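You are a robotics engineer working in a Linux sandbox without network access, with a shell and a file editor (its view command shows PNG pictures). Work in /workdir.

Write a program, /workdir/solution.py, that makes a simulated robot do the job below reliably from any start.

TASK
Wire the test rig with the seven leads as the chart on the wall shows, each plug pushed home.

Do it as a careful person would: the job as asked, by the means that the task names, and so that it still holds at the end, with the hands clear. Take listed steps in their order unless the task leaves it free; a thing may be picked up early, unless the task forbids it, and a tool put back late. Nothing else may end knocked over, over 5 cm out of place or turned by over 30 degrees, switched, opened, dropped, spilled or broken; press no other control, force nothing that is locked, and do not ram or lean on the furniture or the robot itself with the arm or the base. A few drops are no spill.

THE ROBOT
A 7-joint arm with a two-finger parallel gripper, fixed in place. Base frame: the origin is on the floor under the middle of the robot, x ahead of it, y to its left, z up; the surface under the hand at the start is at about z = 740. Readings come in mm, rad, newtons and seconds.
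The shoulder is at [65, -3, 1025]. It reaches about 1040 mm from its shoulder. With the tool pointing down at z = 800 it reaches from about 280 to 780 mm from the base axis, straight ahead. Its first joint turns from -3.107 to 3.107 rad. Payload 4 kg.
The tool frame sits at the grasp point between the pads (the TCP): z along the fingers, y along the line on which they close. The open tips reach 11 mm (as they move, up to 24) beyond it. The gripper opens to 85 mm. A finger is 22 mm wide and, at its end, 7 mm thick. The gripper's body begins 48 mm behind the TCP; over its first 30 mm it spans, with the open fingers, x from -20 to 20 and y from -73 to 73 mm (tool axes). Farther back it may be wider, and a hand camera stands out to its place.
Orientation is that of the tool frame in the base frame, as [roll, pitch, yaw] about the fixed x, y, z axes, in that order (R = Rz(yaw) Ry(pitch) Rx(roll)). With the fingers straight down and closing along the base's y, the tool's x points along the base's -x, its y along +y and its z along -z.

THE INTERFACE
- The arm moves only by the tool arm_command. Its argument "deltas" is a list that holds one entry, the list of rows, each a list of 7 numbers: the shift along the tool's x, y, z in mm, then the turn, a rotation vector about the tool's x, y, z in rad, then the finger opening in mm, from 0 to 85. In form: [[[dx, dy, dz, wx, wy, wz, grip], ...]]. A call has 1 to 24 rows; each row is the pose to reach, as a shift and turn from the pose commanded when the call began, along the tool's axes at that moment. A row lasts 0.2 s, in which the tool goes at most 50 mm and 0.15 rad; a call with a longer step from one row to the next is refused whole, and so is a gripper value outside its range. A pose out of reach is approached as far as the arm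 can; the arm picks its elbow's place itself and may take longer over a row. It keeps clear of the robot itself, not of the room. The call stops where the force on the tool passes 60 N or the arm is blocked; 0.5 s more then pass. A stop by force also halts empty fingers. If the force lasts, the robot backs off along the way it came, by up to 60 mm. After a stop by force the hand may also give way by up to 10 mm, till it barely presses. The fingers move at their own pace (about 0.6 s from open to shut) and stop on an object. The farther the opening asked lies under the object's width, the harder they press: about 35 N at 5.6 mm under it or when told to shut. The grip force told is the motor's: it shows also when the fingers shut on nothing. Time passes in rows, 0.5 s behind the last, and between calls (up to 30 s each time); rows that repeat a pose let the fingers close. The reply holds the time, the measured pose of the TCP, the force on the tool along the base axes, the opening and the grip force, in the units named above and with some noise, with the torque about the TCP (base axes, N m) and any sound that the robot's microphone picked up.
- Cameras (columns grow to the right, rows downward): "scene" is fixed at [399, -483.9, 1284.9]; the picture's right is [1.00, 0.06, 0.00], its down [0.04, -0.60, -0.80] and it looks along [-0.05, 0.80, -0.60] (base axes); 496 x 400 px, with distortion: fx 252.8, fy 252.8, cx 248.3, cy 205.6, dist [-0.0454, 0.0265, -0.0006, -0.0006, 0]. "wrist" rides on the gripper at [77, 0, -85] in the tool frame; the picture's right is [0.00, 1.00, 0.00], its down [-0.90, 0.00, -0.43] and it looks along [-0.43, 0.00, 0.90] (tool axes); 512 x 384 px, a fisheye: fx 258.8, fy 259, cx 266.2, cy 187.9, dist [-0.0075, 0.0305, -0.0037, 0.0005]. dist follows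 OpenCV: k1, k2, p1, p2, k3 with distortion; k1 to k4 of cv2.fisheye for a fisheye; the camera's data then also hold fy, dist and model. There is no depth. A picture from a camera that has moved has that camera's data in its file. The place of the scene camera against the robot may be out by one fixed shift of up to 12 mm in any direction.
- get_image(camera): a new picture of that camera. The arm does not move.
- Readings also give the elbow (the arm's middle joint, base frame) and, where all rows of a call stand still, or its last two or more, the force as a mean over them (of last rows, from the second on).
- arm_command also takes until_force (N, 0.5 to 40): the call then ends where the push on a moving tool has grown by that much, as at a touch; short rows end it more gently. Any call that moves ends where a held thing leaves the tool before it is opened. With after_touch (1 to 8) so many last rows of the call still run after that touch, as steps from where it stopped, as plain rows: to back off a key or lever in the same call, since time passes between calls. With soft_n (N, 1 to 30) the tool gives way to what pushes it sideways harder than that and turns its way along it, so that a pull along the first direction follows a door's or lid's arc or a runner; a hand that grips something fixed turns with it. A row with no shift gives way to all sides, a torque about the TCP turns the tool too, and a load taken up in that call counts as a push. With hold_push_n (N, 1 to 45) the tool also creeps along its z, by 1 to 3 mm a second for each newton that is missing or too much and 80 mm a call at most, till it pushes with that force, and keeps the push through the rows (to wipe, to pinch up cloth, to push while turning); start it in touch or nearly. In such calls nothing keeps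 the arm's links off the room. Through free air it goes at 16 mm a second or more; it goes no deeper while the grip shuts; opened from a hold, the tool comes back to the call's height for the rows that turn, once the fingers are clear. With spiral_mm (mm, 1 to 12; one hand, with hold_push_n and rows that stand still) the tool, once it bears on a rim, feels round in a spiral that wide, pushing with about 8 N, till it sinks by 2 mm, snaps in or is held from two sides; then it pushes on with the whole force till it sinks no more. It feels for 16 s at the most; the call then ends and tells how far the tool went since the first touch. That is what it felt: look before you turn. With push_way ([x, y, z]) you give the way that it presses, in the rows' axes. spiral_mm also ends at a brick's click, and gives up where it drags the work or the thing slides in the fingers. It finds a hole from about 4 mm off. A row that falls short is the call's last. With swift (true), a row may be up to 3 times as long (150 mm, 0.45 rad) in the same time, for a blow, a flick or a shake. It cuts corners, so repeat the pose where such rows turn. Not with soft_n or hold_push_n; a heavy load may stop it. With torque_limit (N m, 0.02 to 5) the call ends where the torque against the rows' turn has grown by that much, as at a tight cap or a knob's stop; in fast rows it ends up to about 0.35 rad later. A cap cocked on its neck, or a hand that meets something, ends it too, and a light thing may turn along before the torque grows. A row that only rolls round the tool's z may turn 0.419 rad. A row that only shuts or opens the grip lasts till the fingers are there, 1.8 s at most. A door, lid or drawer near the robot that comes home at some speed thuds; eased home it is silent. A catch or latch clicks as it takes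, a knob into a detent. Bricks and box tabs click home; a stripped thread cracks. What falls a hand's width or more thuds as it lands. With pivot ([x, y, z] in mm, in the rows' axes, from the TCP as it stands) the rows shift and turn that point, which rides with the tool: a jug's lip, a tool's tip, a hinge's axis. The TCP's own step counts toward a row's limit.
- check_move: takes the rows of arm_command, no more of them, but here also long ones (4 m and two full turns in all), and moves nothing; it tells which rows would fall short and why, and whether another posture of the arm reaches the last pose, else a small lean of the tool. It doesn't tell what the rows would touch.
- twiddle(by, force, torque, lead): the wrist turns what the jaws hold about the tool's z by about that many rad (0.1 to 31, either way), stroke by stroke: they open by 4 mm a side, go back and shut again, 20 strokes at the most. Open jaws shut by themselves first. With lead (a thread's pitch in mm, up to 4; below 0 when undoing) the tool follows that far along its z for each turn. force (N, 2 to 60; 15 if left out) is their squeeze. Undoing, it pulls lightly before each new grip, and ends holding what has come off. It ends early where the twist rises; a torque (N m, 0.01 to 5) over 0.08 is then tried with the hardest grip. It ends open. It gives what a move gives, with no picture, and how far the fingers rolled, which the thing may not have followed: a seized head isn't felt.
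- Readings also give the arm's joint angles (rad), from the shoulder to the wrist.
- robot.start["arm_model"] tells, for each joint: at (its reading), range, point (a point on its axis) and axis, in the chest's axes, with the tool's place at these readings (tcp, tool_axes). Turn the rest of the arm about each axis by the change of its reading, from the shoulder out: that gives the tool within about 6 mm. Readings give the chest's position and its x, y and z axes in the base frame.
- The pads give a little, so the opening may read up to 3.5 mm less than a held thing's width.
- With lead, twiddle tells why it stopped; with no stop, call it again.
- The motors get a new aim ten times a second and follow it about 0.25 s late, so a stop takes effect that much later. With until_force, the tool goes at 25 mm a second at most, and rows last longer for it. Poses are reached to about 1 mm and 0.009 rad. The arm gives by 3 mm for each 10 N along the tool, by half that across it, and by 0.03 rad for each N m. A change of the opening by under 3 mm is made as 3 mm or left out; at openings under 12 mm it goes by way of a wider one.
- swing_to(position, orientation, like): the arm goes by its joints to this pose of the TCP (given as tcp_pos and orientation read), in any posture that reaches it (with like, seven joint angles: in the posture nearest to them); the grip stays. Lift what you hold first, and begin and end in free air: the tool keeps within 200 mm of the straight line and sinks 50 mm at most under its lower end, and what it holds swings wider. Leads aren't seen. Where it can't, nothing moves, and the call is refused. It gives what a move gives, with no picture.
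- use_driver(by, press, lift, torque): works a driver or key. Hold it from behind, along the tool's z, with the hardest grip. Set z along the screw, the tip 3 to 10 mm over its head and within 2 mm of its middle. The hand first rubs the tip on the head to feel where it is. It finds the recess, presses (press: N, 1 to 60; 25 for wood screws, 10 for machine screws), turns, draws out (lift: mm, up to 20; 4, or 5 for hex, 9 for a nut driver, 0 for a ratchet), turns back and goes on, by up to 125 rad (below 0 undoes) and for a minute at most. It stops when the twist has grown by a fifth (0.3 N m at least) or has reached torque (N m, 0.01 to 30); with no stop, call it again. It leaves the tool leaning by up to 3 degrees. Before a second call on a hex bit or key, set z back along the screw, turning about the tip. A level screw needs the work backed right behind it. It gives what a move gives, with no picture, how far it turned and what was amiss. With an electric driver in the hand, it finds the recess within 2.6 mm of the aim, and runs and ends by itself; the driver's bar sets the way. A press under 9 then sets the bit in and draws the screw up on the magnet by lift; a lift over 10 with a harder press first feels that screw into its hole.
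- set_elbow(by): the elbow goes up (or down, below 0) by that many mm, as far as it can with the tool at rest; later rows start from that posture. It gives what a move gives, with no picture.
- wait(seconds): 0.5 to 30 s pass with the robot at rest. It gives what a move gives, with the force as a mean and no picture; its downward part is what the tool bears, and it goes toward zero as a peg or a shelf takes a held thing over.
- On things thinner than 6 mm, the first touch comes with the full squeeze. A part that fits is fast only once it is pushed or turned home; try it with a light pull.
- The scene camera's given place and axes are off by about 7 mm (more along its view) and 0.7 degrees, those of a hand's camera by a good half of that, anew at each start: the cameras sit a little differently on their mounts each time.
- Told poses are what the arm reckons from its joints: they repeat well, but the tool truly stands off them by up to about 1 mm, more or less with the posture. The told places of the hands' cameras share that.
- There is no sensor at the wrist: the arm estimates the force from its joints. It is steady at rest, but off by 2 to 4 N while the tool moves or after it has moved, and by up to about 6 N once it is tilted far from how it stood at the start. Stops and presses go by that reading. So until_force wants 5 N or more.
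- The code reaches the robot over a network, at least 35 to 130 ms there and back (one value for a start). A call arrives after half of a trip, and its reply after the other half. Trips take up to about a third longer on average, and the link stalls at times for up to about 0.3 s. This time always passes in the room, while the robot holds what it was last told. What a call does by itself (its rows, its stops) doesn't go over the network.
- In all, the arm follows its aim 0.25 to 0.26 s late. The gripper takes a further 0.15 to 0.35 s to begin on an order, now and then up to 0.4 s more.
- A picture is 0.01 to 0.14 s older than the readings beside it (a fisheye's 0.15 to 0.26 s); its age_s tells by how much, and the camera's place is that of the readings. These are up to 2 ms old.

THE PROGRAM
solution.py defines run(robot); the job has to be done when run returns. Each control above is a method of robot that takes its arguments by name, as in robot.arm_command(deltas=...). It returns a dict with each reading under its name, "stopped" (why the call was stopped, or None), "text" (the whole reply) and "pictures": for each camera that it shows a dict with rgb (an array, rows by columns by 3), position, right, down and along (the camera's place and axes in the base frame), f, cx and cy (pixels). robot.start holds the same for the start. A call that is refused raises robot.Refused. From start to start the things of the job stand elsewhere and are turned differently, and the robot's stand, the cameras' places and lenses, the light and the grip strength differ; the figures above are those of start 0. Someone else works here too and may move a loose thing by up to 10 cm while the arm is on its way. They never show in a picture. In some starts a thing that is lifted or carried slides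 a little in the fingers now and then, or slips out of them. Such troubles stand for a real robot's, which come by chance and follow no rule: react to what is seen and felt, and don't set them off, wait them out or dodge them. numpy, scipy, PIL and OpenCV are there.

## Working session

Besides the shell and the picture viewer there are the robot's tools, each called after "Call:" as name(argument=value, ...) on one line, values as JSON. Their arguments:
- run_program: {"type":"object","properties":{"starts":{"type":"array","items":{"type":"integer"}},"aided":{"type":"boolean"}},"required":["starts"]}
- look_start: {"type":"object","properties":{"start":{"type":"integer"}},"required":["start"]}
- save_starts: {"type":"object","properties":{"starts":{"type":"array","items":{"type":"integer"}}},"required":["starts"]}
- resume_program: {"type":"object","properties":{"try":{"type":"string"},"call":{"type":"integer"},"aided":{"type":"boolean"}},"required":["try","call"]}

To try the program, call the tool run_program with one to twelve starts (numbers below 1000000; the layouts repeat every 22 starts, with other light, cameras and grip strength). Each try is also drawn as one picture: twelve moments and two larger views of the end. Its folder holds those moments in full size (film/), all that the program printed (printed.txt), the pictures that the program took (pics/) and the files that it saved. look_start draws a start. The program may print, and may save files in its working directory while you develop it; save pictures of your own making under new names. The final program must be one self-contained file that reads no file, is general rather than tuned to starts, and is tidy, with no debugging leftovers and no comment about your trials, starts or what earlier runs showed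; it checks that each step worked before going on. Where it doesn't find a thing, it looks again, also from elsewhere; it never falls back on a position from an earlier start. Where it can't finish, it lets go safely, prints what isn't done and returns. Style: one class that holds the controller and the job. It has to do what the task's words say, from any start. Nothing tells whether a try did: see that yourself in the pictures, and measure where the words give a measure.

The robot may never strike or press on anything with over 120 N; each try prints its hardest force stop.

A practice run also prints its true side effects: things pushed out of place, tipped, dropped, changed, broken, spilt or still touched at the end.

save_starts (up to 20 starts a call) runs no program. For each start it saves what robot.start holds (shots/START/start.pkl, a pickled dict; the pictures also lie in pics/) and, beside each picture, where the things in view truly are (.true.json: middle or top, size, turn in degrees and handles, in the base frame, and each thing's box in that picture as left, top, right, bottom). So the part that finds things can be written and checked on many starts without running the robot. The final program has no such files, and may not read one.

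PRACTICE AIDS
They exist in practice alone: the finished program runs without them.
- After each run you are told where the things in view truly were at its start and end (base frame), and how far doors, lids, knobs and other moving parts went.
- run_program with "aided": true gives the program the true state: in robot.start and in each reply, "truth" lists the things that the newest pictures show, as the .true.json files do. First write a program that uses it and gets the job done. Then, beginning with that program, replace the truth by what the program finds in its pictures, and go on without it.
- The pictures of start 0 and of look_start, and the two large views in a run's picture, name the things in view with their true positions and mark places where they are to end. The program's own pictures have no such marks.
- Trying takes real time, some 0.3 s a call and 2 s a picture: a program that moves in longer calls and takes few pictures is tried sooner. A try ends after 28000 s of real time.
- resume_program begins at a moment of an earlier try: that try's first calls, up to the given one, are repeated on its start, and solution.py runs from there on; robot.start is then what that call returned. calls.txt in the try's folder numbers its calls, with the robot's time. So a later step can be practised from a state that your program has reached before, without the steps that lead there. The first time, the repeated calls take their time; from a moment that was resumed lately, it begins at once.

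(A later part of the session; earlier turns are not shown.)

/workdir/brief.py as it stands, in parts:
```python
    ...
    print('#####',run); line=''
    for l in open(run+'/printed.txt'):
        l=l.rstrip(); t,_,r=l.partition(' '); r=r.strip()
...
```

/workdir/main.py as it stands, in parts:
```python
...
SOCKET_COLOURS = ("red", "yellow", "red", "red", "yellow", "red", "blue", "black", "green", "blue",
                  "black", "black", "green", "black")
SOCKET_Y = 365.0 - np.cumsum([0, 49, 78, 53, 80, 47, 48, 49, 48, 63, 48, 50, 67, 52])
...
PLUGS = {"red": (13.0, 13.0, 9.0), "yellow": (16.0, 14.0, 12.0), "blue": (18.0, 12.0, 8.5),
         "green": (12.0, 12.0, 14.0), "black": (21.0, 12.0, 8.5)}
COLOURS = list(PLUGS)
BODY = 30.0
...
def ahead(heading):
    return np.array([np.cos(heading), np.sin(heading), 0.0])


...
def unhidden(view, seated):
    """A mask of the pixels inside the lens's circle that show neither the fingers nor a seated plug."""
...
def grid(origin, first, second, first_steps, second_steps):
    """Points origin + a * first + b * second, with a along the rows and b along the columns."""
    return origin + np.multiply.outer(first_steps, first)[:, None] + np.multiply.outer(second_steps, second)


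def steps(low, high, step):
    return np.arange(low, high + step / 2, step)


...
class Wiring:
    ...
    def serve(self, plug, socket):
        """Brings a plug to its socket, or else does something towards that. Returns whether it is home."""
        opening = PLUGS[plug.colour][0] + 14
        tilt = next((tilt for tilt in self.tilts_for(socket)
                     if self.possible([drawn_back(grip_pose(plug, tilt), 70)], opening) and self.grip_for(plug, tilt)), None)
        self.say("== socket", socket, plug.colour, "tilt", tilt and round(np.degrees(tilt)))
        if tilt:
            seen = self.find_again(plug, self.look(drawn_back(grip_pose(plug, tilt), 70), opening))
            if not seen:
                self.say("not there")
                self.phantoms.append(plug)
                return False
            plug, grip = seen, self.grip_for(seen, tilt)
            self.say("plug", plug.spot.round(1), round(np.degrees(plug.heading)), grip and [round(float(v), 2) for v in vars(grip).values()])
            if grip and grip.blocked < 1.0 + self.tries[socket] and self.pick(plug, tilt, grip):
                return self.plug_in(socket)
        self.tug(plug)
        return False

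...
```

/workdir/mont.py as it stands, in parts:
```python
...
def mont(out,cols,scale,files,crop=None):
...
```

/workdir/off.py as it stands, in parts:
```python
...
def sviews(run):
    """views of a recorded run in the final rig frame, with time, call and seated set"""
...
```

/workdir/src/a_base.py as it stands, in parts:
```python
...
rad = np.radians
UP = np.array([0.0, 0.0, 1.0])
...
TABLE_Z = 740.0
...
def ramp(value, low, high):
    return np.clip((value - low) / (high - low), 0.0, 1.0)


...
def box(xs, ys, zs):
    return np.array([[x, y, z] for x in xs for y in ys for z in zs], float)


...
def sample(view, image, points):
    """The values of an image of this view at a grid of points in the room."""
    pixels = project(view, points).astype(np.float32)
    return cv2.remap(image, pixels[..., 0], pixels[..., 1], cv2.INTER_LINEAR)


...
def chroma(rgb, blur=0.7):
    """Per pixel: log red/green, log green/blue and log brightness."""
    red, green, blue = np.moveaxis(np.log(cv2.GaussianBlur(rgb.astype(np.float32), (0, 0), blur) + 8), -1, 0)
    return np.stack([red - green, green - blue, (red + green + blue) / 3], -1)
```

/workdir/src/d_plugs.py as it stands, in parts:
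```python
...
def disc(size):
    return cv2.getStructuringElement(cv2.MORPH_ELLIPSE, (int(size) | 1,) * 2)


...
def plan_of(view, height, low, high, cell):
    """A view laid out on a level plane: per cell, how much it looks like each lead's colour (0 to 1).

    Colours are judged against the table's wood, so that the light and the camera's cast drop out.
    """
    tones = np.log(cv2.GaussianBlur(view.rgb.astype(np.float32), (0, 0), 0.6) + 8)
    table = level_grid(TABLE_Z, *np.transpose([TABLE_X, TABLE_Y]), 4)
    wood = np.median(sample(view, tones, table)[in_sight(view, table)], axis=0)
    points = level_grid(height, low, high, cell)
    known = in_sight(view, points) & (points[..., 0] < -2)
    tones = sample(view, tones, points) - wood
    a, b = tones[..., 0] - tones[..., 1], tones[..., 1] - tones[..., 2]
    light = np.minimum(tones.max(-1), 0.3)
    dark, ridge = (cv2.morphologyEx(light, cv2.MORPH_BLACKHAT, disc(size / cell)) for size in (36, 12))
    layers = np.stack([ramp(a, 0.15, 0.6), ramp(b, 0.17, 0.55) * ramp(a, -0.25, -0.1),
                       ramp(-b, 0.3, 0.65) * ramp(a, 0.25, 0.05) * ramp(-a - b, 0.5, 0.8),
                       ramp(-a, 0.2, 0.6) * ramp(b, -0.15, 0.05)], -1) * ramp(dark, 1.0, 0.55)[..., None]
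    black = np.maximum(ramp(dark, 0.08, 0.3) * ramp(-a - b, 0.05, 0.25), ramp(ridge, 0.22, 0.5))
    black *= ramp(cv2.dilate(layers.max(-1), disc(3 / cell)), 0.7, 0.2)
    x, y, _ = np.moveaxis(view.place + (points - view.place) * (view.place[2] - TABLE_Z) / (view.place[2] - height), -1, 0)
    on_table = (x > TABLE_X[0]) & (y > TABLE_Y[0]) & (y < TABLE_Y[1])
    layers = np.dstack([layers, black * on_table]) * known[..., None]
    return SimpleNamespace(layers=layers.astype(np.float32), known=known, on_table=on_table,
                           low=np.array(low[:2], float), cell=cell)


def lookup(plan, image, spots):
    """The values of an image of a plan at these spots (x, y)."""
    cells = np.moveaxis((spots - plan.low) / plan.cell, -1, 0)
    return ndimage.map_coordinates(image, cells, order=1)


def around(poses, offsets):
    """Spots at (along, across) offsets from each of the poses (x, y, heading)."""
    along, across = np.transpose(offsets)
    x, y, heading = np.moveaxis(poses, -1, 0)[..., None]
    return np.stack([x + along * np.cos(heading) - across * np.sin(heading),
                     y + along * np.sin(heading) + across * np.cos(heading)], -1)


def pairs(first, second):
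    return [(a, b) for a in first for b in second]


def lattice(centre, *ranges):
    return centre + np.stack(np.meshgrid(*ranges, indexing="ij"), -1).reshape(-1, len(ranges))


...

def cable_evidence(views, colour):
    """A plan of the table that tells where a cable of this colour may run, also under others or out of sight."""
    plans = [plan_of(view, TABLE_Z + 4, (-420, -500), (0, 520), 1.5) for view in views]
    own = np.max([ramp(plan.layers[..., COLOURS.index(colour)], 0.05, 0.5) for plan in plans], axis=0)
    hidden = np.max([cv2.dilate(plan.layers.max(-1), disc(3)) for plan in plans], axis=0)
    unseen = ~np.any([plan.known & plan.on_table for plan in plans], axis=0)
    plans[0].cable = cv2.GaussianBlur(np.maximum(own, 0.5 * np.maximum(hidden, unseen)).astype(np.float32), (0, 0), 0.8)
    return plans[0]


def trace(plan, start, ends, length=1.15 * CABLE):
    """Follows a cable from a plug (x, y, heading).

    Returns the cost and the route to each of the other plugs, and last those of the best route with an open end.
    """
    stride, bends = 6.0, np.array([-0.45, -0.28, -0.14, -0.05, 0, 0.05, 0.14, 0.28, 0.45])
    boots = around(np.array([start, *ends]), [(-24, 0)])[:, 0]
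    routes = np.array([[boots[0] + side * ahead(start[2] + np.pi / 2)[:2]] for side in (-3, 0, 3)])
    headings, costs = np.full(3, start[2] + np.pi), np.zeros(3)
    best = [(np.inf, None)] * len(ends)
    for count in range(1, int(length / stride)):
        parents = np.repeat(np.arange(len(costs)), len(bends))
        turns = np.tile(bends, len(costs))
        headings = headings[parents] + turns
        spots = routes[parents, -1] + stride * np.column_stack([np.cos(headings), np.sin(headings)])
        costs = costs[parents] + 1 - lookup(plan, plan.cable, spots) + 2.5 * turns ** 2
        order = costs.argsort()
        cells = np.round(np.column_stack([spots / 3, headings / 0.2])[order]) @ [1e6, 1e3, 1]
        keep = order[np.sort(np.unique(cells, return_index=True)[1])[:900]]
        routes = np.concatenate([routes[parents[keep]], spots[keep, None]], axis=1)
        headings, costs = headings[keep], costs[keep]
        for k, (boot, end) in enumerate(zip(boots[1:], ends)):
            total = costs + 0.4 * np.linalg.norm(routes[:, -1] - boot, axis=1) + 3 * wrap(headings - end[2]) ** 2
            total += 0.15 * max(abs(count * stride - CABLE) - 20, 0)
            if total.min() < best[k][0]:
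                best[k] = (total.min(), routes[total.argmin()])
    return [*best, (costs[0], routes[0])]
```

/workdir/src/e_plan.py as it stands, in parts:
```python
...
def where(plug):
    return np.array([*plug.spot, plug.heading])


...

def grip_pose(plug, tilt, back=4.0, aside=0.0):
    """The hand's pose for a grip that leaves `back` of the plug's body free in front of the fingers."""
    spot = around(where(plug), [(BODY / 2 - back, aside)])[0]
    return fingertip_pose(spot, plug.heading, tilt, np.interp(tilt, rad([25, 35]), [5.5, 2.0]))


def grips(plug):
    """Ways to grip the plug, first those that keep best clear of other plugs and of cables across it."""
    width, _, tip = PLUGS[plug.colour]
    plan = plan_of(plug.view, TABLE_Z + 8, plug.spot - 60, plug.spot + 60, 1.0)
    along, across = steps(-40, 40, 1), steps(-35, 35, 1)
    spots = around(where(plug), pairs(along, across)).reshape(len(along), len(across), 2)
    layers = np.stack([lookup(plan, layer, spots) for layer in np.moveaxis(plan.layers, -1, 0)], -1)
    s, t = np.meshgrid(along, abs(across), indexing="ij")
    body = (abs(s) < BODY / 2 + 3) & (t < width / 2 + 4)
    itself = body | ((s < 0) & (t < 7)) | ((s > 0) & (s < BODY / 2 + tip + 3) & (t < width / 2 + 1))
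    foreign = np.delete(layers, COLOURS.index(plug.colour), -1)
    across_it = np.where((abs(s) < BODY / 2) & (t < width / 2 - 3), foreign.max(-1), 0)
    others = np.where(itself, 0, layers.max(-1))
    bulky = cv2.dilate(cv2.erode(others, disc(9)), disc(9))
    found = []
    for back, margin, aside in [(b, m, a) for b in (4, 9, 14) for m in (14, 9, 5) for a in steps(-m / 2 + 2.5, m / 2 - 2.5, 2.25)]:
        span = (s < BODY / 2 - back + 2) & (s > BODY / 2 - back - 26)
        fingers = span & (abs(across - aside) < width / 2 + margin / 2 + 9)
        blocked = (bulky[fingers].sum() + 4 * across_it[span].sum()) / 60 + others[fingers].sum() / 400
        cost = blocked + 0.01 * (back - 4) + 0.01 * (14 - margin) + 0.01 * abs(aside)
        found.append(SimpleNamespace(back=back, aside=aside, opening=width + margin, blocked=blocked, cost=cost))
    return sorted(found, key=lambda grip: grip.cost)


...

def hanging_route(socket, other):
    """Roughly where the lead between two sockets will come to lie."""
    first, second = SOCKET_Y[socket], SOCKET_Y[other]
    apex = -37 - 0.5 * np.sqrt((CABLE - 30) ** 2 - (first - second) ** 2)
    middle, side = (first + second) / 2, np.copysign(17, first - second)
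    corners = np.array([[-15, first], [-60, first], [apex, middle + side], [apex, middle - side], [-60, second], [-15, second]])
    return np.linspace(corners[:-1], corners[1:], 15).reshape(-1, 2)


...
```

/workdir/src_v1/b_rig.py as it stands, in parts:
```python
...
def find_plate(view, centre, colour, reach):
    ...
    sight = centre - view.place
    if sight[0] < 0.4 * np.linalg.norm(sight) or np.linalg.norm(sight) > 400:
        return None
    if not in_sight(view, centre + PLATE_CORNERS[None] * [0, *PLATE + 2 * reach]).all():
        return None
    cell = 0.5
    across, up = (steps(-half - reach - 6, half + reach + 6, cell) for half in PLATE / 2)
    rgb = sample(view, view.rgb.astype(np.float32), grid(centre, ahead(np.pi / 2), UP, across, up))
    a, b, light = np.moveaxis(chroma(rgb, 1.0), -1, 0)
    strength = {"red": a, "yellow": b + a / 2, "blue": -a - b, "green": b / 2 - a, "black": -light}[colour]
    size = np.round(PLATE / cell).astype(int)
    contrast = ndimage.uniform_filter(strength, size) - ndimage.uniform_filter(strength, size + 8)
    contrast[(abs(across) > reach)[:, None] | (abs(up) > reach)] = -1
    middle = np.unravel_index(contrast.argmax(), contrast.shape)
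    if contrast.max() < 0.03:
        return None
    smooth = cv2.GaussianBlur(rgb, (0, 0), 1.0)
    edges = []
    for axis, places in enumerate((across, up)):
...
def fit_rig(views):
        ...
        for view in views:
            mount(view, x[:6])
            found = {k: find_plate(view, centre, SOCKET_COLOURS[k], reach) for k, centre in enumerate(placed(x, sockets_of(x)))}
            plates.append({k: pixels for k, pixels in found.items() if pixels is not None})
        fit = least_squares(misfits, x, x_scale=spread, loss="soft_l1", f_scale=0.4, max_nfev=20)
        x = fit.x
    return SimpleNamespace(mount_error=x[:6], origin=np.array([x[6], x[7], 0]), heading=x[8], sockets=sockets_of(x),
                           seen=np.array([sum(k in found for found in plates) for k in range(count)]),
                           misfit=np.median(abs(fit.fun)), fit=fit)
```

View /workdir/v/a.png

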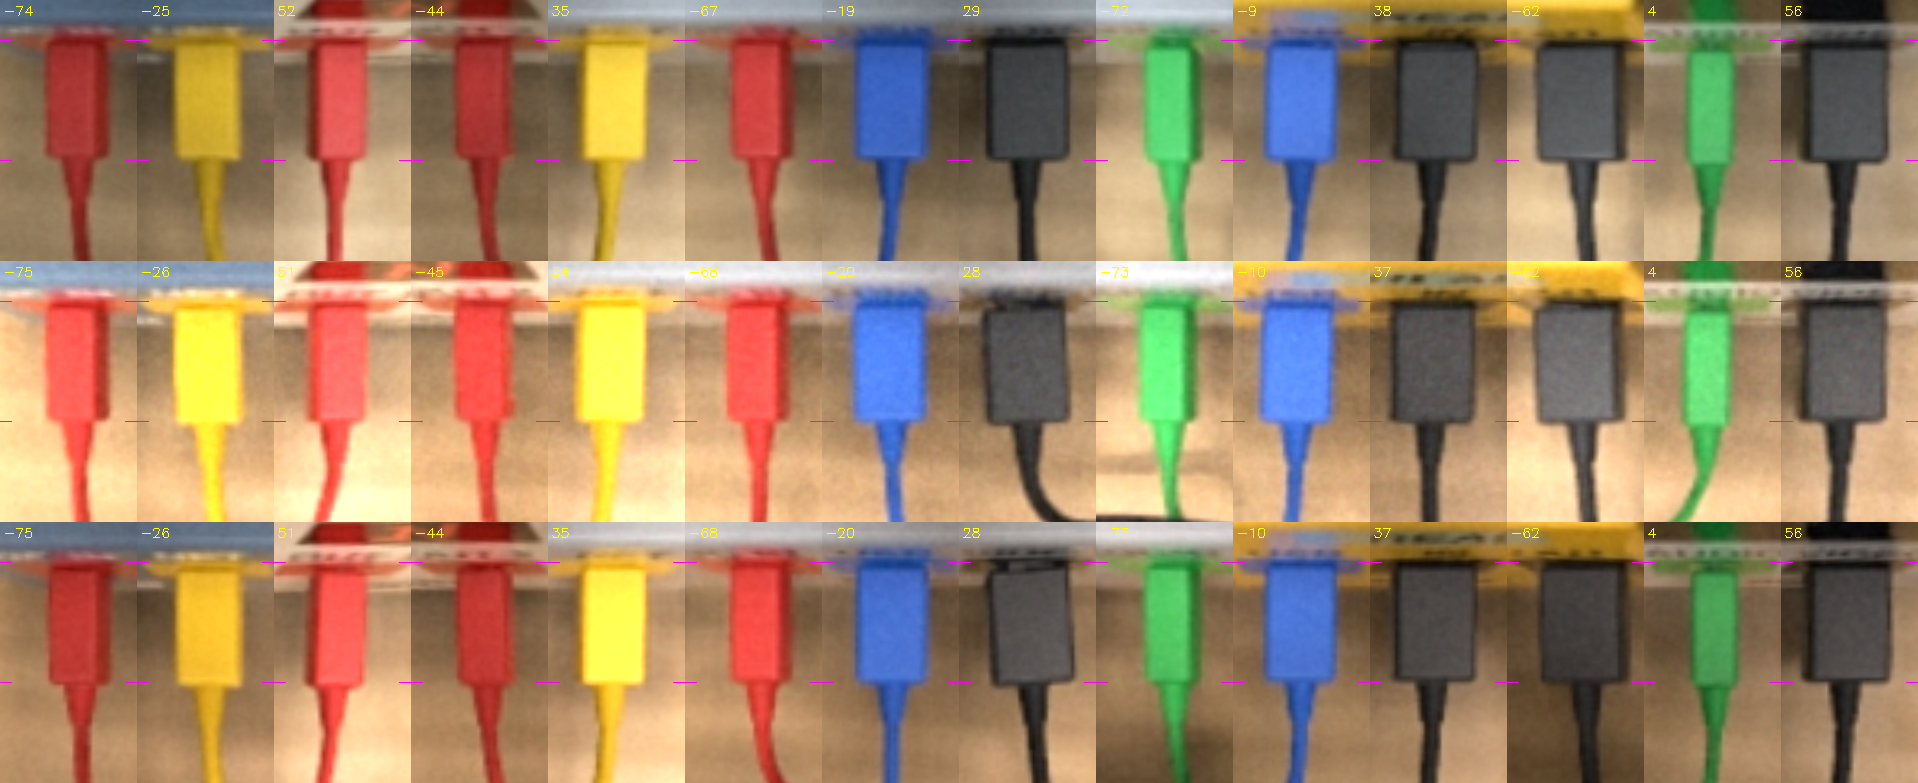

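```bash
cd /workdir && cat >> src/d_plugs.py <<'EOF'
def standoff(view, socket, colour):
    """How far the plug in a socket stands out from its seat, in a view from above; infinite if there is none."""
    width, height, _ = PLUGS[colour]
    cell = 0.5
    level = socket[2] + np.copysign(height / 2, view.place[0] + BODY)
    plan = plan_of(view, level, socket[:2] - [75, 40], socket[:2] + [-4, 40], cell)
    along = steps(-46, -10, cell)
    spots = grid(socket, ahead(0), ahead(np.pi / 2), along, steps(-width / 2 - 2, width / 2 + 2, cell))[..., :2]
    breadth = cell * lookup(plan, plan.layers[..., COLOURS.index(colour)], spots).sum(1)
    if np.median(breadth[along > -27]) < 0.6 * width:
        return np.inf
    widening = np.maximum(ndimage.gaussian_filter1d(breadth, 1.2 / cell, order=1), 0)
    near = abs(along - along[(widening * (along < -26)).argmax()]) < 2.1
    return -BODY - np.average(along[near], weights=widening[near] ** 2 + 1e-9)


EOF
python3 build.py && cat > t21.py <<'EOF'
from off import *
np.set_printoptions(linewidth=200,suppress=True,precision=1)
for run in sys.argv[1:]:
    V=sviews('runs/'+run)
    for v in V: v.clear=unhidden(v,())
    print(run, V[-1].sockets[:,0].round(1))
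    for v in V[-8:-3]:
        print(v.place.round(), {k:round(standoff(v,v.sockets[k],SOCKET_COLOURS[k]),1) for k in range(14) if abs(v.place[1]-SOCKET_Y[k])<130})
    out=[]
    for v in V[14:-8]:
        if -75<v.place[0]<20 and 930<v.place[2]<1020 and v.opening>20:
            for k in range(14):
                if abs(v.place[1]-SOCKET_Y[k])<90: out.append('%d:%s%.1f'%(k,'*' if k in v.seated else '',standoff(v,v.sockets[k],SOCKET_COLOURS[k])))
    print(' '.join(out))
EOF
python3 t21.py 011_start0 011_start12 011_start7
```

```text
011_start0 [ 1.   0.3  0.2  0.1 -0.  -0.1  0.3 -0.1 -0.1 -0.1 -0.  -0.2 -0.2 -0.3]
[ -33. -310.  991.] {10: inf, 11: inf, 12: np.float64(1.0), 13: inf}
[ -34. -160.  991.] {7: inf, 8: np.float64(0.5), 9: np.float64(0.2), 10: inf, 11: inf}
[-34. -10. 991.] {4: np.float64(-0.1), 5: np.float64(-0.4), 6: np.float64(0.2), 7: inf, 8: np.float64(1.1)}
[-34. 140. 990.] {2: np.float64(-0.3), 3: np.float64(-0.4), 4: np.float64(-0.1), 5: np.float64(-0.1)}
[-34. 290. 991.] {0: np.float64(0.5), 1: np.float64(0.2), 2: np.float64(-0.1), 3: np.float64(0.1)}
3:inf 4:inf 5:inf 4:inf 5:inf 6:inf 2:inf 3:*-0.3 0:inf 1:inf 2:inf 7:inf 8:inf 9:inf 10:inf 6:inf 7:inf 8:inf 9:inf 9:*0.1 10:*inf 11:inf 9:*-0.0 10:*inf 11:inf 12:*0.6 13:inf
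011_start12 [ 0.  -0.2 -0.1 -0.1  0.2  0.1  0.6  0.1 -0.1  0.1  0.  -0.1 -0.2 -0. ]
[ -34. -310.  991.] {10: inf, 11: inf, 12: np.float64(1.1), 13: inf}
[ -34. -160.  991.] {7: inf, 8: np.float64(0.1), 9: np.float64(0.4), 10: inf, 11: inf}
[-34. -11. 991.] {4: np.float64(-0.1), 5: np.float64(0.0), 6: np.float64(0.7), 7: inf, 8: np.float64(-0.0)}
[-34. 139. 991.] {2: np.float64(-0.5), 3: np.float64(-0.5), 4: np.float64(0.1), 5: np.float64(-0.0), 6: np.float64(0.5)}
[-33. 289. 991.] {0: np.float64(-0.0), 1: np.float64(0.4), 2: np.float64(-0.0), 3: np.float64(0.1)}
3:inf 4:inf 5:inf 2:inf 3:inf 4:inf 1:inf 2:inf 3:*-1.0 0:inf 1:inf 2:inf 0:inf 1:*-1.0 1:*-0.8 2:inf 3:*-0.8 2:inf 3:*-1.2 9:inf 10:9.7 11:inf 12:*1.2 8:*-0.9 9:inf 10:inf 9:inf 10:inf 11:inf 5:*0.2 6:inf 7:*inf 8:*0.0 4:*0.1 5:*-0.4 6:inf 7:*0.4 12:*1.1 13:inf 11:inf 12:*0.5 13:*-0.2 11:inf 12:*0.4 13:*-0.8 11:inf 12:*0.4 13:*-0.6
011_start7 [ 0.4 -0.2 -0.1 -0.1 -0.  -0.1  0.3 -0.1  0.1 -0.   0.   0.   0.  -0.1]
[ -37. -310.  993.] {10: inf, 11: inf, 12: np.float64(0.9), 13: inf}
[ -37. -160.  993.] {7: inf, 8: np.float64(0.4), 9: np.float64(-0.1), 10: inf, 11: inf}
[-36. -10. 994.] {4: np.float64(0.2), 5: np.float64(-0.3), 6: np.float64(0.5), 7: inf, 8: np.float64(-0.0)}
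[-36. 140. 994.] {2: np.float64(0.9), 3: np.float64(0.4), 4: np.float64(0.1), 5: np.float64(-0.1)}
[-37. 289. 994.] {0: np.float64(0.9), 1: np.float64(0.6), 2: np.float64(1.0), 3: np.float64(0.7)}
1:inf 2:inf 3:inf 0:inf 1:inf 2:*0.1 8:inf 9:inf 10:inf 9:inf 10:inf 11:inf 6:inf 7:inf 8:inf 9:inf 6:inf 7:inf 8:inf 4:inf 5:inf 6:*0.5 3:inf 4:inf 5:*0.0 1:inf 2:*-0.6 3:*-0.0 12:inf 13:inf 10:*inf 11:inf 12:inf 10:*inf 11:inf 12:inf
```

```bash
cd /workdir && python3 - <<'EOF'
s=open('src/d_plugs.py').read()
i=s.index('def standoff')
s=s[:i]+'''def standoff(view, socket, colour):
    """How far the plug in a socket stands out from its seat, in a view from above; infinite if none shows."""
    width, height, _ = PLUGS[colour]
    along, across = steps(-46, -14, 0.5), steps(-width / 2 - 7, width / 2 + 7, 0.5)
    level = socket + np.copysign(height / 2, view.place[0] + BODY) * UP
    strength = tint(sample(view, view.rgb.astype(np.float32), grid(level, ahead(0), ahead(np.pi / 2), along, across)), colour)
    body = np.percentile(strength[along > -27][:, abs(across) < width / 2 - 2], 25)
    ground = np.median(strength[:, abs(across) > width / 2 + 3])
    if body - ground < 0.2:
        return np.inf
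    breadth = ramp(strength, ground, body)[:, abs(across) < width / 2 + 2].sum(1)
    widening = np.maximum(ndimage.gaussian_filter1d(breadth, 2.4, order=1), 0)
    near = abs(along - along[(widening * (along < -26)).argmax()]) < 2.1
    return -BODY - np.average(along[near], weights=widening[near] ** 2 + 1e-9)


'''
open('src/d_plugs.py','w').write(s)
s=open('src/b_rig.py').read()
s=s.replace('''    a, b, light = np.moveaxis(chroma(rgb, 1.0), -1, 0)
    strength = {"red": a, "yellow": b + a / 2, "blue": -a - b, "green": b / 2 - a, "black": -light}[colour]
''','''    strength = tint(rgb, colour)
''').replace(", fit=fit)",")")
open('src/b_rig.py','w').write(s)
s=open('src/a_base.py').read()
s=s.rstrip()+'''


def tint(rgb, colour):
    """Per pixel: how strongly it tends towards a lead's colour."""
    a, b, light = np.moveaxis(chroma(rgb, 1.0), -1, 0)
    return {"red": a, "yellow": b + a / 2, "blue": -a - b, "green": b / 2 - a, "black": -light}[colour]


'''
open('src/a_base.py','w').write(s)
EOF
python3 build.py; sed -i 's/k:round(standoff(v,v.sockets\[k\],SOCKET_COLOURS\[k\]),1)/k:round(float(standoff(v,v.sockets[k],SOCKET_COLOURS[k])),1)/' t21.py; python3 t21.py 011_start0 011_start12 011_start7
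```

```text
011_start0 [ 1.   0.3  0.2  0.1 -0.  -0.1  0.3 -0.1 -0.1 -0.1 -0.  -0.2 -0.2 -0.3]
[ -33. -310.  991.] {10: 0.5, 11: 0.4, 12: 1.4, 13: 0.4}
[ -34. -160.  991.] {7: -0.5, 8: 0.5, 9: 0.4, 10: 0.7, 11: 0.4}
[-34. -10. 991.] {4: -0.3, 5: -0.4, 6: 0.4, 7: 0.1, 8: 0.6}
[-34. 140. 990.] {2: -0.4, 3: -0.4, 4: 0.1, 5: -0.0}
[-34. 290. 991.] {0: 0.5, 1: 0.5, 2: 0.1, 3: -0.0}
3:inf 4:inf 5:inf 4:inf 5:inf 6:inf 2:inf 3:*0.1 0:inf 1:inf 2:inf 7:inf 8:inf 9:inf 10:inf 6:inf 7:inf 8:inf 9:inf 9:*0.3 10:*inf 11:inf 9:*0.1 10:*0.2 11:inf 12:*0.7 13:inf
011_start12 [ 0.  -0.2 -0.1 -0.1  0.2  0.1  0.6  0.1 -0.1  0.1  0.  -0.1 -0.2 -0. ]
[ -34. -310.  991.] {10: -0.3, 11: 0.6, 12: 1.5, 13: 0.3}
[ -34. -160.  991.] {7: 0.3, 8: -0.3, 9: 0.5, 10: 0.6, 11: 1.1}
[-34. -11. 991.] {4: -0.1, 5: -0.1, 6: 0.9, 7: 0.7, 8: 0.0}
[-34. 139. 991.] {2: -0.8, 3: -0.6, 4: 0.4, 5: 0.0, 6: 0.5}
[-33. 289. 991.] {0: -0.1, 1: 0.4, 2: 0.1, 3: 0.2}
3:inf 4:inf 5:inf 2:inf 3:inf 4:inf 1:inf 2:inf 3:*-0.6 0:inf 1:inf 2:inf 0:inf 1:*-0.9 1:*-1.0 2:inf 3:*-0.7 2:inf 3:*-0.9 9:11.7 10:9.4 11:inf 12:*1.3 8:*-1.0 9:inf 10:inf 9:inf 10:inf 11:inf 5:*0.1 6:inf 7:*0.4 8:*0.1 4:*-0.0 5:*-0.1 6:inf 7:*0.6 12:*1.2 13:inf 11:inf 12:*0.9 13:*0.3 11:inf 12:*0.6 13:*-0.0 11:inf 12:*0.6 13:*0.1
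011_start7 [ 0.4 -0.2 -0.1 -0.1 -0.  -0.1  0.3 -0.1  0.1 -0.   0.   0.   0.  -0.1]
[ -37. -310.  993.] {10: inf, 11: inf, 12: 1.1, 13: -0.1}
[ -37. -160.  993.] {7: 0.4, 8: 0.4, 9: -0.1, 10: -0.1, 11: -0.1}
[-36. -10. 994.] {4: 0.1, 5: -0.1, 6: 0.6, 7: 0.9, 8: -0.3}
[-36. 140. 994.] {2: 0.7, 3: 0.4, 4: 0.5, 5: -0.0}
[-37. 289. 994.] {0: 0.7, 1: 0.9, 2: 1.2, 3: 0.8}
1:inf 2:inf 3:inf 0:inf 1:inf 2:*0.2 8:inf 9:inf 10:inf 9:inf 10:inf 11:inf 6:inf 7:inf 8:inf 9:inf 6:inf 7:inf 8:inf 4:inf 5:inf 6:*0.7 3:inf 4:inf 5:*0.1 1:inf 2:*-0.4 3:*0.0 12:inf 13:inf 10:*0.0 11:inf 12:inf 10:*inf 11:inf 12:inf
```

```bash
cd /workdir && cp -r src src_v2 && python3 - <<'EOF'
import re
def sub(path, old, new):
    s=open(path).read()
    assert s.count(old)==1,(path,old,s.count(old))
    open(path,'w').write(s.replace(old,new))
def between(path, first, last, new):
    s=open(path).read(); i=s.index(first); j=s.index(last,i+1) if last else len(s)
    open(path,'w').write(s[:i]+new+s[j:])

sub('src/a_base.py','"black": -light}[colour]','"black": -light - 0.8 * (a + b)}[colour]')
D='src/d_plugs.py'
sub(D,'''    return SimpleNamespace(layers=layers.astype(np.float32), known=known, on_table=on_table,
                           low=np.array(low[:2], float), cell=cell)
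''','''    return SimpleNamespace(layers=layers.astype(np.float32), known=known, on_table=on_table,
                           points=points, low=points[0, 0, :2], cell=cell, eye=view.place)
''')
sub(D,'''def around(poses''','''def hanging_height(x):
    """How high above the table the cable of a seated plug runs."""
    return np.interp(x, [-185, -125, -50], [3.0, 20.0, 38.0])


def as_hanging(plan, image):
    """Where the things in an image of a plan really are if they are cables that hang from seated plugs."""
    x, _, z = np.moveaxis(plan.points, -1, 0)
    scale = (plan.eye[2] - z) / (plan.eye[2] - TABLE_Z - hanging_height(x))
    return lookup(plan, image, (plan.eye + (plan.points - plan.eye) * scale[..., None])[..., :2])


def around(poses''')
between(D,'def cable_evidence','def trace','''def cable_evidence(views, colour, hanging=False):
    """A plan of the table that tells where a cable of this colour may run, also under others or out of sight."""
    plans = [plan_of(view, TABLE_Z + 4, (-420, -500), (0, 520), 1.5) for view in views]
    own = [ramp(plan.layers[..., COLOURS.index(colour)], 0.05, 0.5) for plan in plans]
    own = np.max(own + [as_hanging(plan, image) for plan, image in zip(plans, own) if hanging], axis=0)
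    hidden = np.max([cv2.dilate(plan.layers.max(-1), disc(3)) for plan in plans], axis=0)
    unseen = ~np.any([plan.known & plan.on_table for plan in plans], axis=0)
    plans[0].cable = cv2.GaussianBlur(np.maximum(own, 0.5 * np.maximum(hidden, unseen)).astype(np.float32), (0, 0), 0.8)
    return plans[0]


''')
E='src/e_plan.py'
sub(E,'def grip_pose(plug, tilt, back=4.0, aside=0.0):','def grip_pose(plug, tilt, back=6.0, aside=0.0):')
between(E,'def grips(plug)','def hanging_route','''def surroundings(plug, seated):
    """A plan of the plug's view with its cable's route, the other things on the table and the cables that hang."""
    width, _, tip = PLUGS[plug.colour]
    plan = cable_evidence([plug.view], plug.colour)
    plan.route = trace(plan, where(plug), [], 160)[-1][1]
    itself = np.zeros(plan.cable.shape, np.uint8)
    body, boot = (around(where(plug), box(along, (-half, half), (0,))[:, :2])
                  for along, half in (((-BODY / 2 - 3, BODY / 2 + tip + 2), width / 2 + 4), ((-32, 0), 6)))
    body, boot, route = (np.round((spots - plan.low)[:, ::-1] / plan.cell).astype(np.int32) for spots in (body, boot, plan.route))
    for corners in (body, boot):
        cv2.fillConvexPoly(itself, cv2.convexHull(corners), 1)
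    cv2.polylines(itself, [route], False, 1, round(8 / plan.cell))
    layers = plan.layers * (1 - itself[..., None] * np.isin(COLOURS, [plug.colour, "black"]))
    plan.others = layers.max(-1).astype(np.float32)
    plan.bulky = cv2.morphologyEx(plan.others, cv2.MORPH_OPEN, disc(9 / plan.cell))
    plan.across = np.delete(plan.layers, COLOURS.index(plug.colour), -1).max(-1)
    x, y, _ = np.moveaxis(plan.points, -1, 0)
    plan.hanging = np.zeros_like(plan.others)
    for socket in seated:
        within = (abs(y - SOCKET_Y[socket]) < -x) * ramp(hanging_height(x), 4, 9)
        plan.hanging = np.maximum(plan.hanging, within * as_hanging(plan, layers[..., COLOURS.index(SOCKET_COLOURS[socket])]))
    return plan


def covered(plan, image, poses, along, across):
    """The area that an image of the plan covers within a rectangle at each of the poses."""
    offsets = pairs(np.arange(*along, 1.5) + 0.75, np.arange(*across, 1.5) + 0.75)
    return 1.5 ** 2 * lookup(plan, image, around(poses, offsets)).sum(-1)


def grips(plug, tilt, plan):
    """Ways to grip the plug, first those that keep best clear of other plugs and of cables across or above it."""
    width = PLUGS[plug.colour][0]
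    lean = max(hanging_height(plug.spot[0]) - 8, 0) * np.tan(tilt)
    found = []
    for back, margin in pairs((6, 10, 14), (14, 9, 5)):
        for aside in steps(-margin / 2 + 2.5, margin / 2 - 2.5, 2.25):
            along = BODY / 2 - back + np.array([-26, 2])
            across = aside + np.array([-1, 1]) * (width / 2 + margin / 2 + 9)
            blocked = (covered(plan, plan.bulky, where(plug), along, across) / 60
                       + covered(plan, plan.others, where(plug), along, across) / 400
                       + covered(plan, plan.across, where(plug), np.maximum(along, -BODY / 2), (3 - width / 2, width / 2 - 3)) / 15
                       + covered(plan, plan.hanging, where(plug), along - [lean, 0], across + [-2, 2]) / 45)
            cost = blocked + 0.01 * (back - margin + abs(aside))
            found.append(SimpleNamespace(back=back, aside=aside, opening=width + margin, blocked=blocked, cost=cost))
    return sorted(found, key=lambda grip: grip.cost)


def pinches(plan):
    """Places (x, y, heading) at which to pinch the plug's cable, first those that are free and near the plug."""
    forward = plan.route[:-4] - plan.route[4:]
    places = np.column_stack([plan.route[2:-2], np.arctan2(forward[:, 1], forward[:, 0])])
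    costs = (covered(plan, plan.others, places, (-14, 14), (-18, 18)) / 100
             + covered(plan, plan.hanging, places, (-20, 15), (-22, 22)) / 40
             + covered(plan, 1 - plan.cable, places, (-7.5, 7.5), (-0.75, 0.75)) / 15
             + 3 * lookup(plan, 1.0 - plan.on_table, places[:, :2]) + 0.03 * np.arange(len(places)))
    return places[costs.argsort()]


def free_place(plug, plan, pinch, back):
    """Where to lay a plug that is first drawn `back` by its cable: in the open, and not across a hanging cable."""
    spots = lattice(plug.spot, steps(-130, 130, 5), steps(-120, 120, 5))
    distance = np.linalg.norm(spots - plug.spot, axis=1)
    clutter = plan.others + 2 * plan.hanging + 0.3 * ~(plan.known & plan.on_table)
    costs = 6 * lookup(plan, cv2.GaussianBlur(clutter.astype(np.float32), (0, 0), 15 / plan.cell), spots - 5 * ahead(plug.heading)[:2])
    costs += 2 * ramp(spots[:, 0], -95, -45) + 3 * ramp(spots[:, 0], -180, -290) + 4 * ramp(abs(spots[:, 1]), 330, 400)
    costs += 0.004 * distance + ramp(distance, 35, 15)
    snags = cv2.dilate(plan.hanging, disc(15 / plan.cell))
    for start in (plug.spot, pinch):
        costs += lookup(plan, snags, np.linspace(start + back, start + spots - plug.spot, 12)).max(0)
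    return spots[costs.argmin()]


''')
EOF
python3 build.py && cat > t22.py <<'EOF'
from t11 import *
import re
ims=[]
for run in sys.argv[1:]:
    V=sviews('runs/'+run)
    for l in open('runs/'+run+'/printed.txt'):
        if '== socket' in l: col=l.split()[4]; tilt=rad(float(l.split()[6]))
        m=re.match(r'(\d+) plug \[\s*(\S+)\s+(\S+)\s*\] (\S+) (.*)',l)
        if not m: continue
        v=min(V,key=lambda v:abs(v.t-float(m[1])))
        plug=SimpleNamespace(colour=col,spot=np.array([float(m[2]),float(m[3])]),heading=rad(float(m[4])),view=v,score=1)
        t=time.time(); plan=surroundings(plug,v.seated); g=grips(plug,tilt,plan)[0]
        print(run,m[1],col,m[5],'->',[round(float(x),2) for x in vars(g).values()],round(time.time()-t,2))
        if g.blocked>0.45 or eval(m[5])[3]>0.6:
            c=plug.spot; k=2.5
            P=grid(np.r_[c,744],ahead(0),ahead(np.pi/2),steps(50,-110,-1/k),steps(65,-65,-1/k))
            im=np.clip(sample(v,v.rgb,P)[...,::-1]*1.2,0,255).astype(np.uint8)
            h=lookup(plan,plan.hanging,P[...,:2]); im[(h>0.5)]=im[(h>0.5)]//2+np.array([127,0,127],np.uint8)
            px=lambda q:np.stack([(65-(q[:,1]-c[1]))*k,(50-(q[:,0]-c[0]))*k],1).astype(np.int32)
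            w=g.opening/2+8; cv2.polylines(im,[px(around(where(plug),[(15-g.back,g.aside+w),(15-g.back,g.aside-w),(-7-g.back,g.aside-w),(-7-g.back,g.aside+w)]))],True,(255,255,255))
            cv2.polylines(im,[px(plan.route)],False,(255,255,0))
            cv2.putText(im,'%s t%s %.1f'%(run[9:],m[1],g.blocked),(3,15),0,0.5,(0,255,255)); ims.append(im)
mont('v/a.png',6,1,ims)
EOF
python3 t22.py 011_start0 011_start12 011_start7 | awk '{print}' | cut -c5-
```

```text
start0 71 red [4.0, 0.0, 27.0, 0.09, 0.09] -> [6.0, 0.0, 27.0, 0.03, -0.05] 0.15
start0 96 red [4.0, 0.0, 27.0, 0.05, 0.05] -> [6.0, 0.0, 27.0, 0.05, -0.03] 0.15
start0 126 yellow [4.0, 0.0, 30.0, 0.08, 0.08] -> [6.0, 0.0, 30.0, 0.03, -0.05] 0.16
start0 150 yellow [14.0, 2.5, 25.0, 0.41, 0.59] -> [6.0, 2.5, 25.0, 0.44, 0.43] 0.16
start0 181 red [4.0, 0.0, 27.0, 0.01, 0.01] -> [6.0, 0.0, 27.0, 0.01, -0.07] 0.17
start0 205 red [4.0, 0.0, 27.0, 1.54, 1.54] -> [14.0, 0.0, 27.0, 6.15, 6.15] 0.19
start0 231 red [14.0, 0.0, 18.0, 3.31, 3.5] -> [14.0, 0.0, 18.0, 8.51, 8.6] 0.19
start0 254 red [4.0, 0.0, 27.0, 0.04, 0.04] -> [6.0, 0.0, 27.0, 0.01, -0.07] 0.19
start0 281 black [4.0, 0.0, 35.0, 0.06, 0.06] -> [6.0, 0.0, 35.0, 0.03, -0.05] 0.22
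start0 306 black [4.0, 0.0, 35.0, 0.03, 0.03] -> [6.0, 0.0, 35.0, 0.02, -0.06] 0.23
start0 332 blue [4.0, 2.5, 27.0, 0.65, 0.73] -> [6.0, 2.5, 27.0, 2.22, 2.22] 0.23
start0 355 blue [4.0, 2.5, 27.0, 2.59, 2.66] -> [14.0, 0.0, 23.0, 5.23, 5.32] 0.24
start0 380 blue [4.0, 2.5, 27.0, 0.32, 0.39] -> [6.0, 4.5, 32.0, 1.36, 1.33] 0.24
start0 449 blue [4.0, 4.5, 32.0, 0.2, 0.25] -> [6.0, 0.0, 23.0, 0.82, 0.83] 0.23
start0 534 green [4.0, 0.0, 26.0, 2.28, 2.28] -> [6.0, 0.0, 26.0, 2.42, 2.34] 0.25
start0 555 green [4.0, 0.0, 26.0, 0.0, 0.0] -> [6.0, 0.0, 26.0, 0.0, -0.08] 0.25
start0 575 green [14.0, 0.0, 17.0, 0.25, 0.44] -> [14.0, 0.0, 17.0, 2.2, 2.29] 0.26
start0 619 black [14.0, 4.5, 35.0, 2.31, 2.46] -> [14.0, 2.5, 30.0, 2.01, 2.08] 0.27
start0 643 black [4.0, 0.0, 35.0, 0.0, 0.0] -> [6.0, 0.0, 35.0, 0.0, -0.08] 0.26
start0 670 black [4.0, 4.5, 35.0, 0.09, 0.13] -> [14.0, 2.5, 30.0, 0.66, 0.74] 0.28
start0 727 black [9.0, 0.0, 35.0, 0.02, 0.07] -> [10.0, 4.5, 35.0, 0.12, 0.13] 0.28
start12 72 red [4.0, 0.0, 27.0, 0.0, 0.0] -> [6.0, 0.0, 27.0, 0.0, -0.08] 0.12
start12 96 red [4.0, 0.0, 27.0, 0.0, 0.0] -> [6.0, 0.0, 27.0, 0.0, -0.08] 0.13
start12 127 yellow [4.0, 0.0, 30.0, 0.0, 0.0] -> [6.0, 0.0, 30.0, 0.0, -0.08] 0.14
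start12 152 yellow [4.0, 0.0, 30.0, 0.01, 0.01] -> [6.0, 0.0, 30.0, 0.01, -0.07] 0.15
start12 183 red [4.0, 0.0, 27.0, 0.0, 0.0] -> [6.0, 0.0, 27.0, 0.0, -0.08] 0.16
start12 209 red [4.0, 0.0, 27.0, 0.03, 0.03] -> [6.0, 0.0, 18.0, 5.36, 5.37] 0.17
start12 237 red [4.0, 0.0, 27.0, 0.01, 0.01] -> [6.0, 0.0, 27.0, 0.0, -0.08] 0.17
start12 264 green [4.0, 0.0, 26.0, 0.0, 0.0] -> [6.0, 0.0, 26.0, 0.0, -0.08] 0.19
start12 285 green [4.0, 0.0, 26.0, 0.0, 0.0] -> [6.0, 0.0, 26.0, 0.0, -0.08] 0.2
start12 314 black [4.0, 0.0, 35.0, 0.02, 0.02] -> [6.0, 0.0, 35.0, 0.02, -0.06] 0.21
start12 338 black [4.0, 0.0, 35.0, 0.01, 0.01] -> [6.0, 0.0, 35.0, 0.01, -0.07] 0.22
start12 362 blue [4.0, -4.5, 32.0, 0.16, 0.2] -> [6.0, -4.5, 32.0, 1.65, 1.62] 0.23
start12 389 blue [4.0, 0.0, 32.0, 0.08, 0.08] -> [6.0, 0.0, 32.0, 0.91, 0.83] 0.24
start12 413 black [4.0, 0.0, 35.0, 0.02, 0.02] -> [6.0, 0.0, 35.0, 0.02, -0.06] 0.24
start12 437 black [9.0, 4.5, 35.0, 0.16, 0.25] -> [6.0, 4.5, 35.0, 3.57, 3.54] 0.26
start12 458 black [9.0, 4.5, 35.0, 0.16, 0.25] -> [6.0, 4.5, 35.0, 4.01, 3.98] 0.26
start12 480 black [9.0, 4.5, 35.0, 0.16, 0.26] -> [6.0, 4.5, 35.0, 4.29, 4.26] 0.26
start12 510 black [4.0, 0.0, 26.0, 5.79, 5.88] -> [14.0, 0.0, 26.0, 11.33, 11.42] 0.26
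start12 535 black [14.0, 4.5, 35.0, 0.07, 0.21] -> [14.0, 2.5, 30.0, 1.01, 1.08] 0.26
start7 101 red [4.0, 0.0, 27.0, 0.12, 0.12] -> [6.0, 0.0, 27.0, 0.07, -0.01] 0.12
start7 134 red [4.0, 0.0, 27.0, 0.0, 0.0] -> [6.0, 0.0, 27.0, 0.0, -0.08] 0.13
start7 164 black [4.0, 0.0, 35.0, 0.01, 0.01] -> [6.0, 0.0, 35.0, 0.0, -0.08] 0.14
start7 192 black [4.0, 0.0, 35.0, 0.01, 0.01] -> [6.0, 0.0, 35.0, 0.01, -0.07] 0.15
start7 222 blue [14.0, 2.5, 27.0, 0.35, 0.53] -> [14.0, 2.5, 27.0, 1.28, 1.36] 0.17
start7 249 blue [4.0, 0.0, 23.0, 1.04, 1.13] -> [6.0, 0.0, 23.0, 3.95, 3.96] 0.18
start7 278 blue [4.0, 0.0, 32.0, 0.02, 0.02] -> [6.0, 0.0, 32.0, 0.14, 0.06] 0.18
start7 313 red [4.0, 0.0, 27.0, 0.01, 0.01] -> [6.0, 0.0, 27.0, 0.01, -0.07] 0.19
start7 336 red [4.0, 0.0, 27.0, 0.01, 0.01] -> [6.0, 0.0, 27.0, 0.01, -0.07] 0.2
start7 364 yellow [4.0, 2.5, 25.0, 0.22, 0.29] -> [6.0, 0.0, 21.0, 0.18, 0.19] 0.22
start7 388 yellow [4.0, 4.5, 30.0, 0.12, 0.16] -> [6.0, 2.5, 25.0, 3.29, 3.28] 0.22
start7 421 yellow [4.0, 0.0, 30.0, 0.0, 0.0] -> [6.0, 0.0, 30.0, 0.0, -0.08] 0.22
start7 446 black [4.0, 0.0, 35.0, 0.0, 0.0] -> [6.0, 0.0, 35.0, 0.0, -0.08] 0.24
start7 470 black [4.0, 0.0, 35.0, 0.02, 0.02] -> [6.0, 0.0, 35.0, 0.09, 0.01] 0.24
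start7 492 green [9.0, -4.5, 26.0, 0.23, 0.32] -> [10.0, 0.0, 17.0, 1.87, 1.92] 0.26
start7 517 green [4.0, 0.0, 26.0, 0.02, 0.02] -> [14.0, 0.0, 26.0, 0.07, 0.07] 0.26
```

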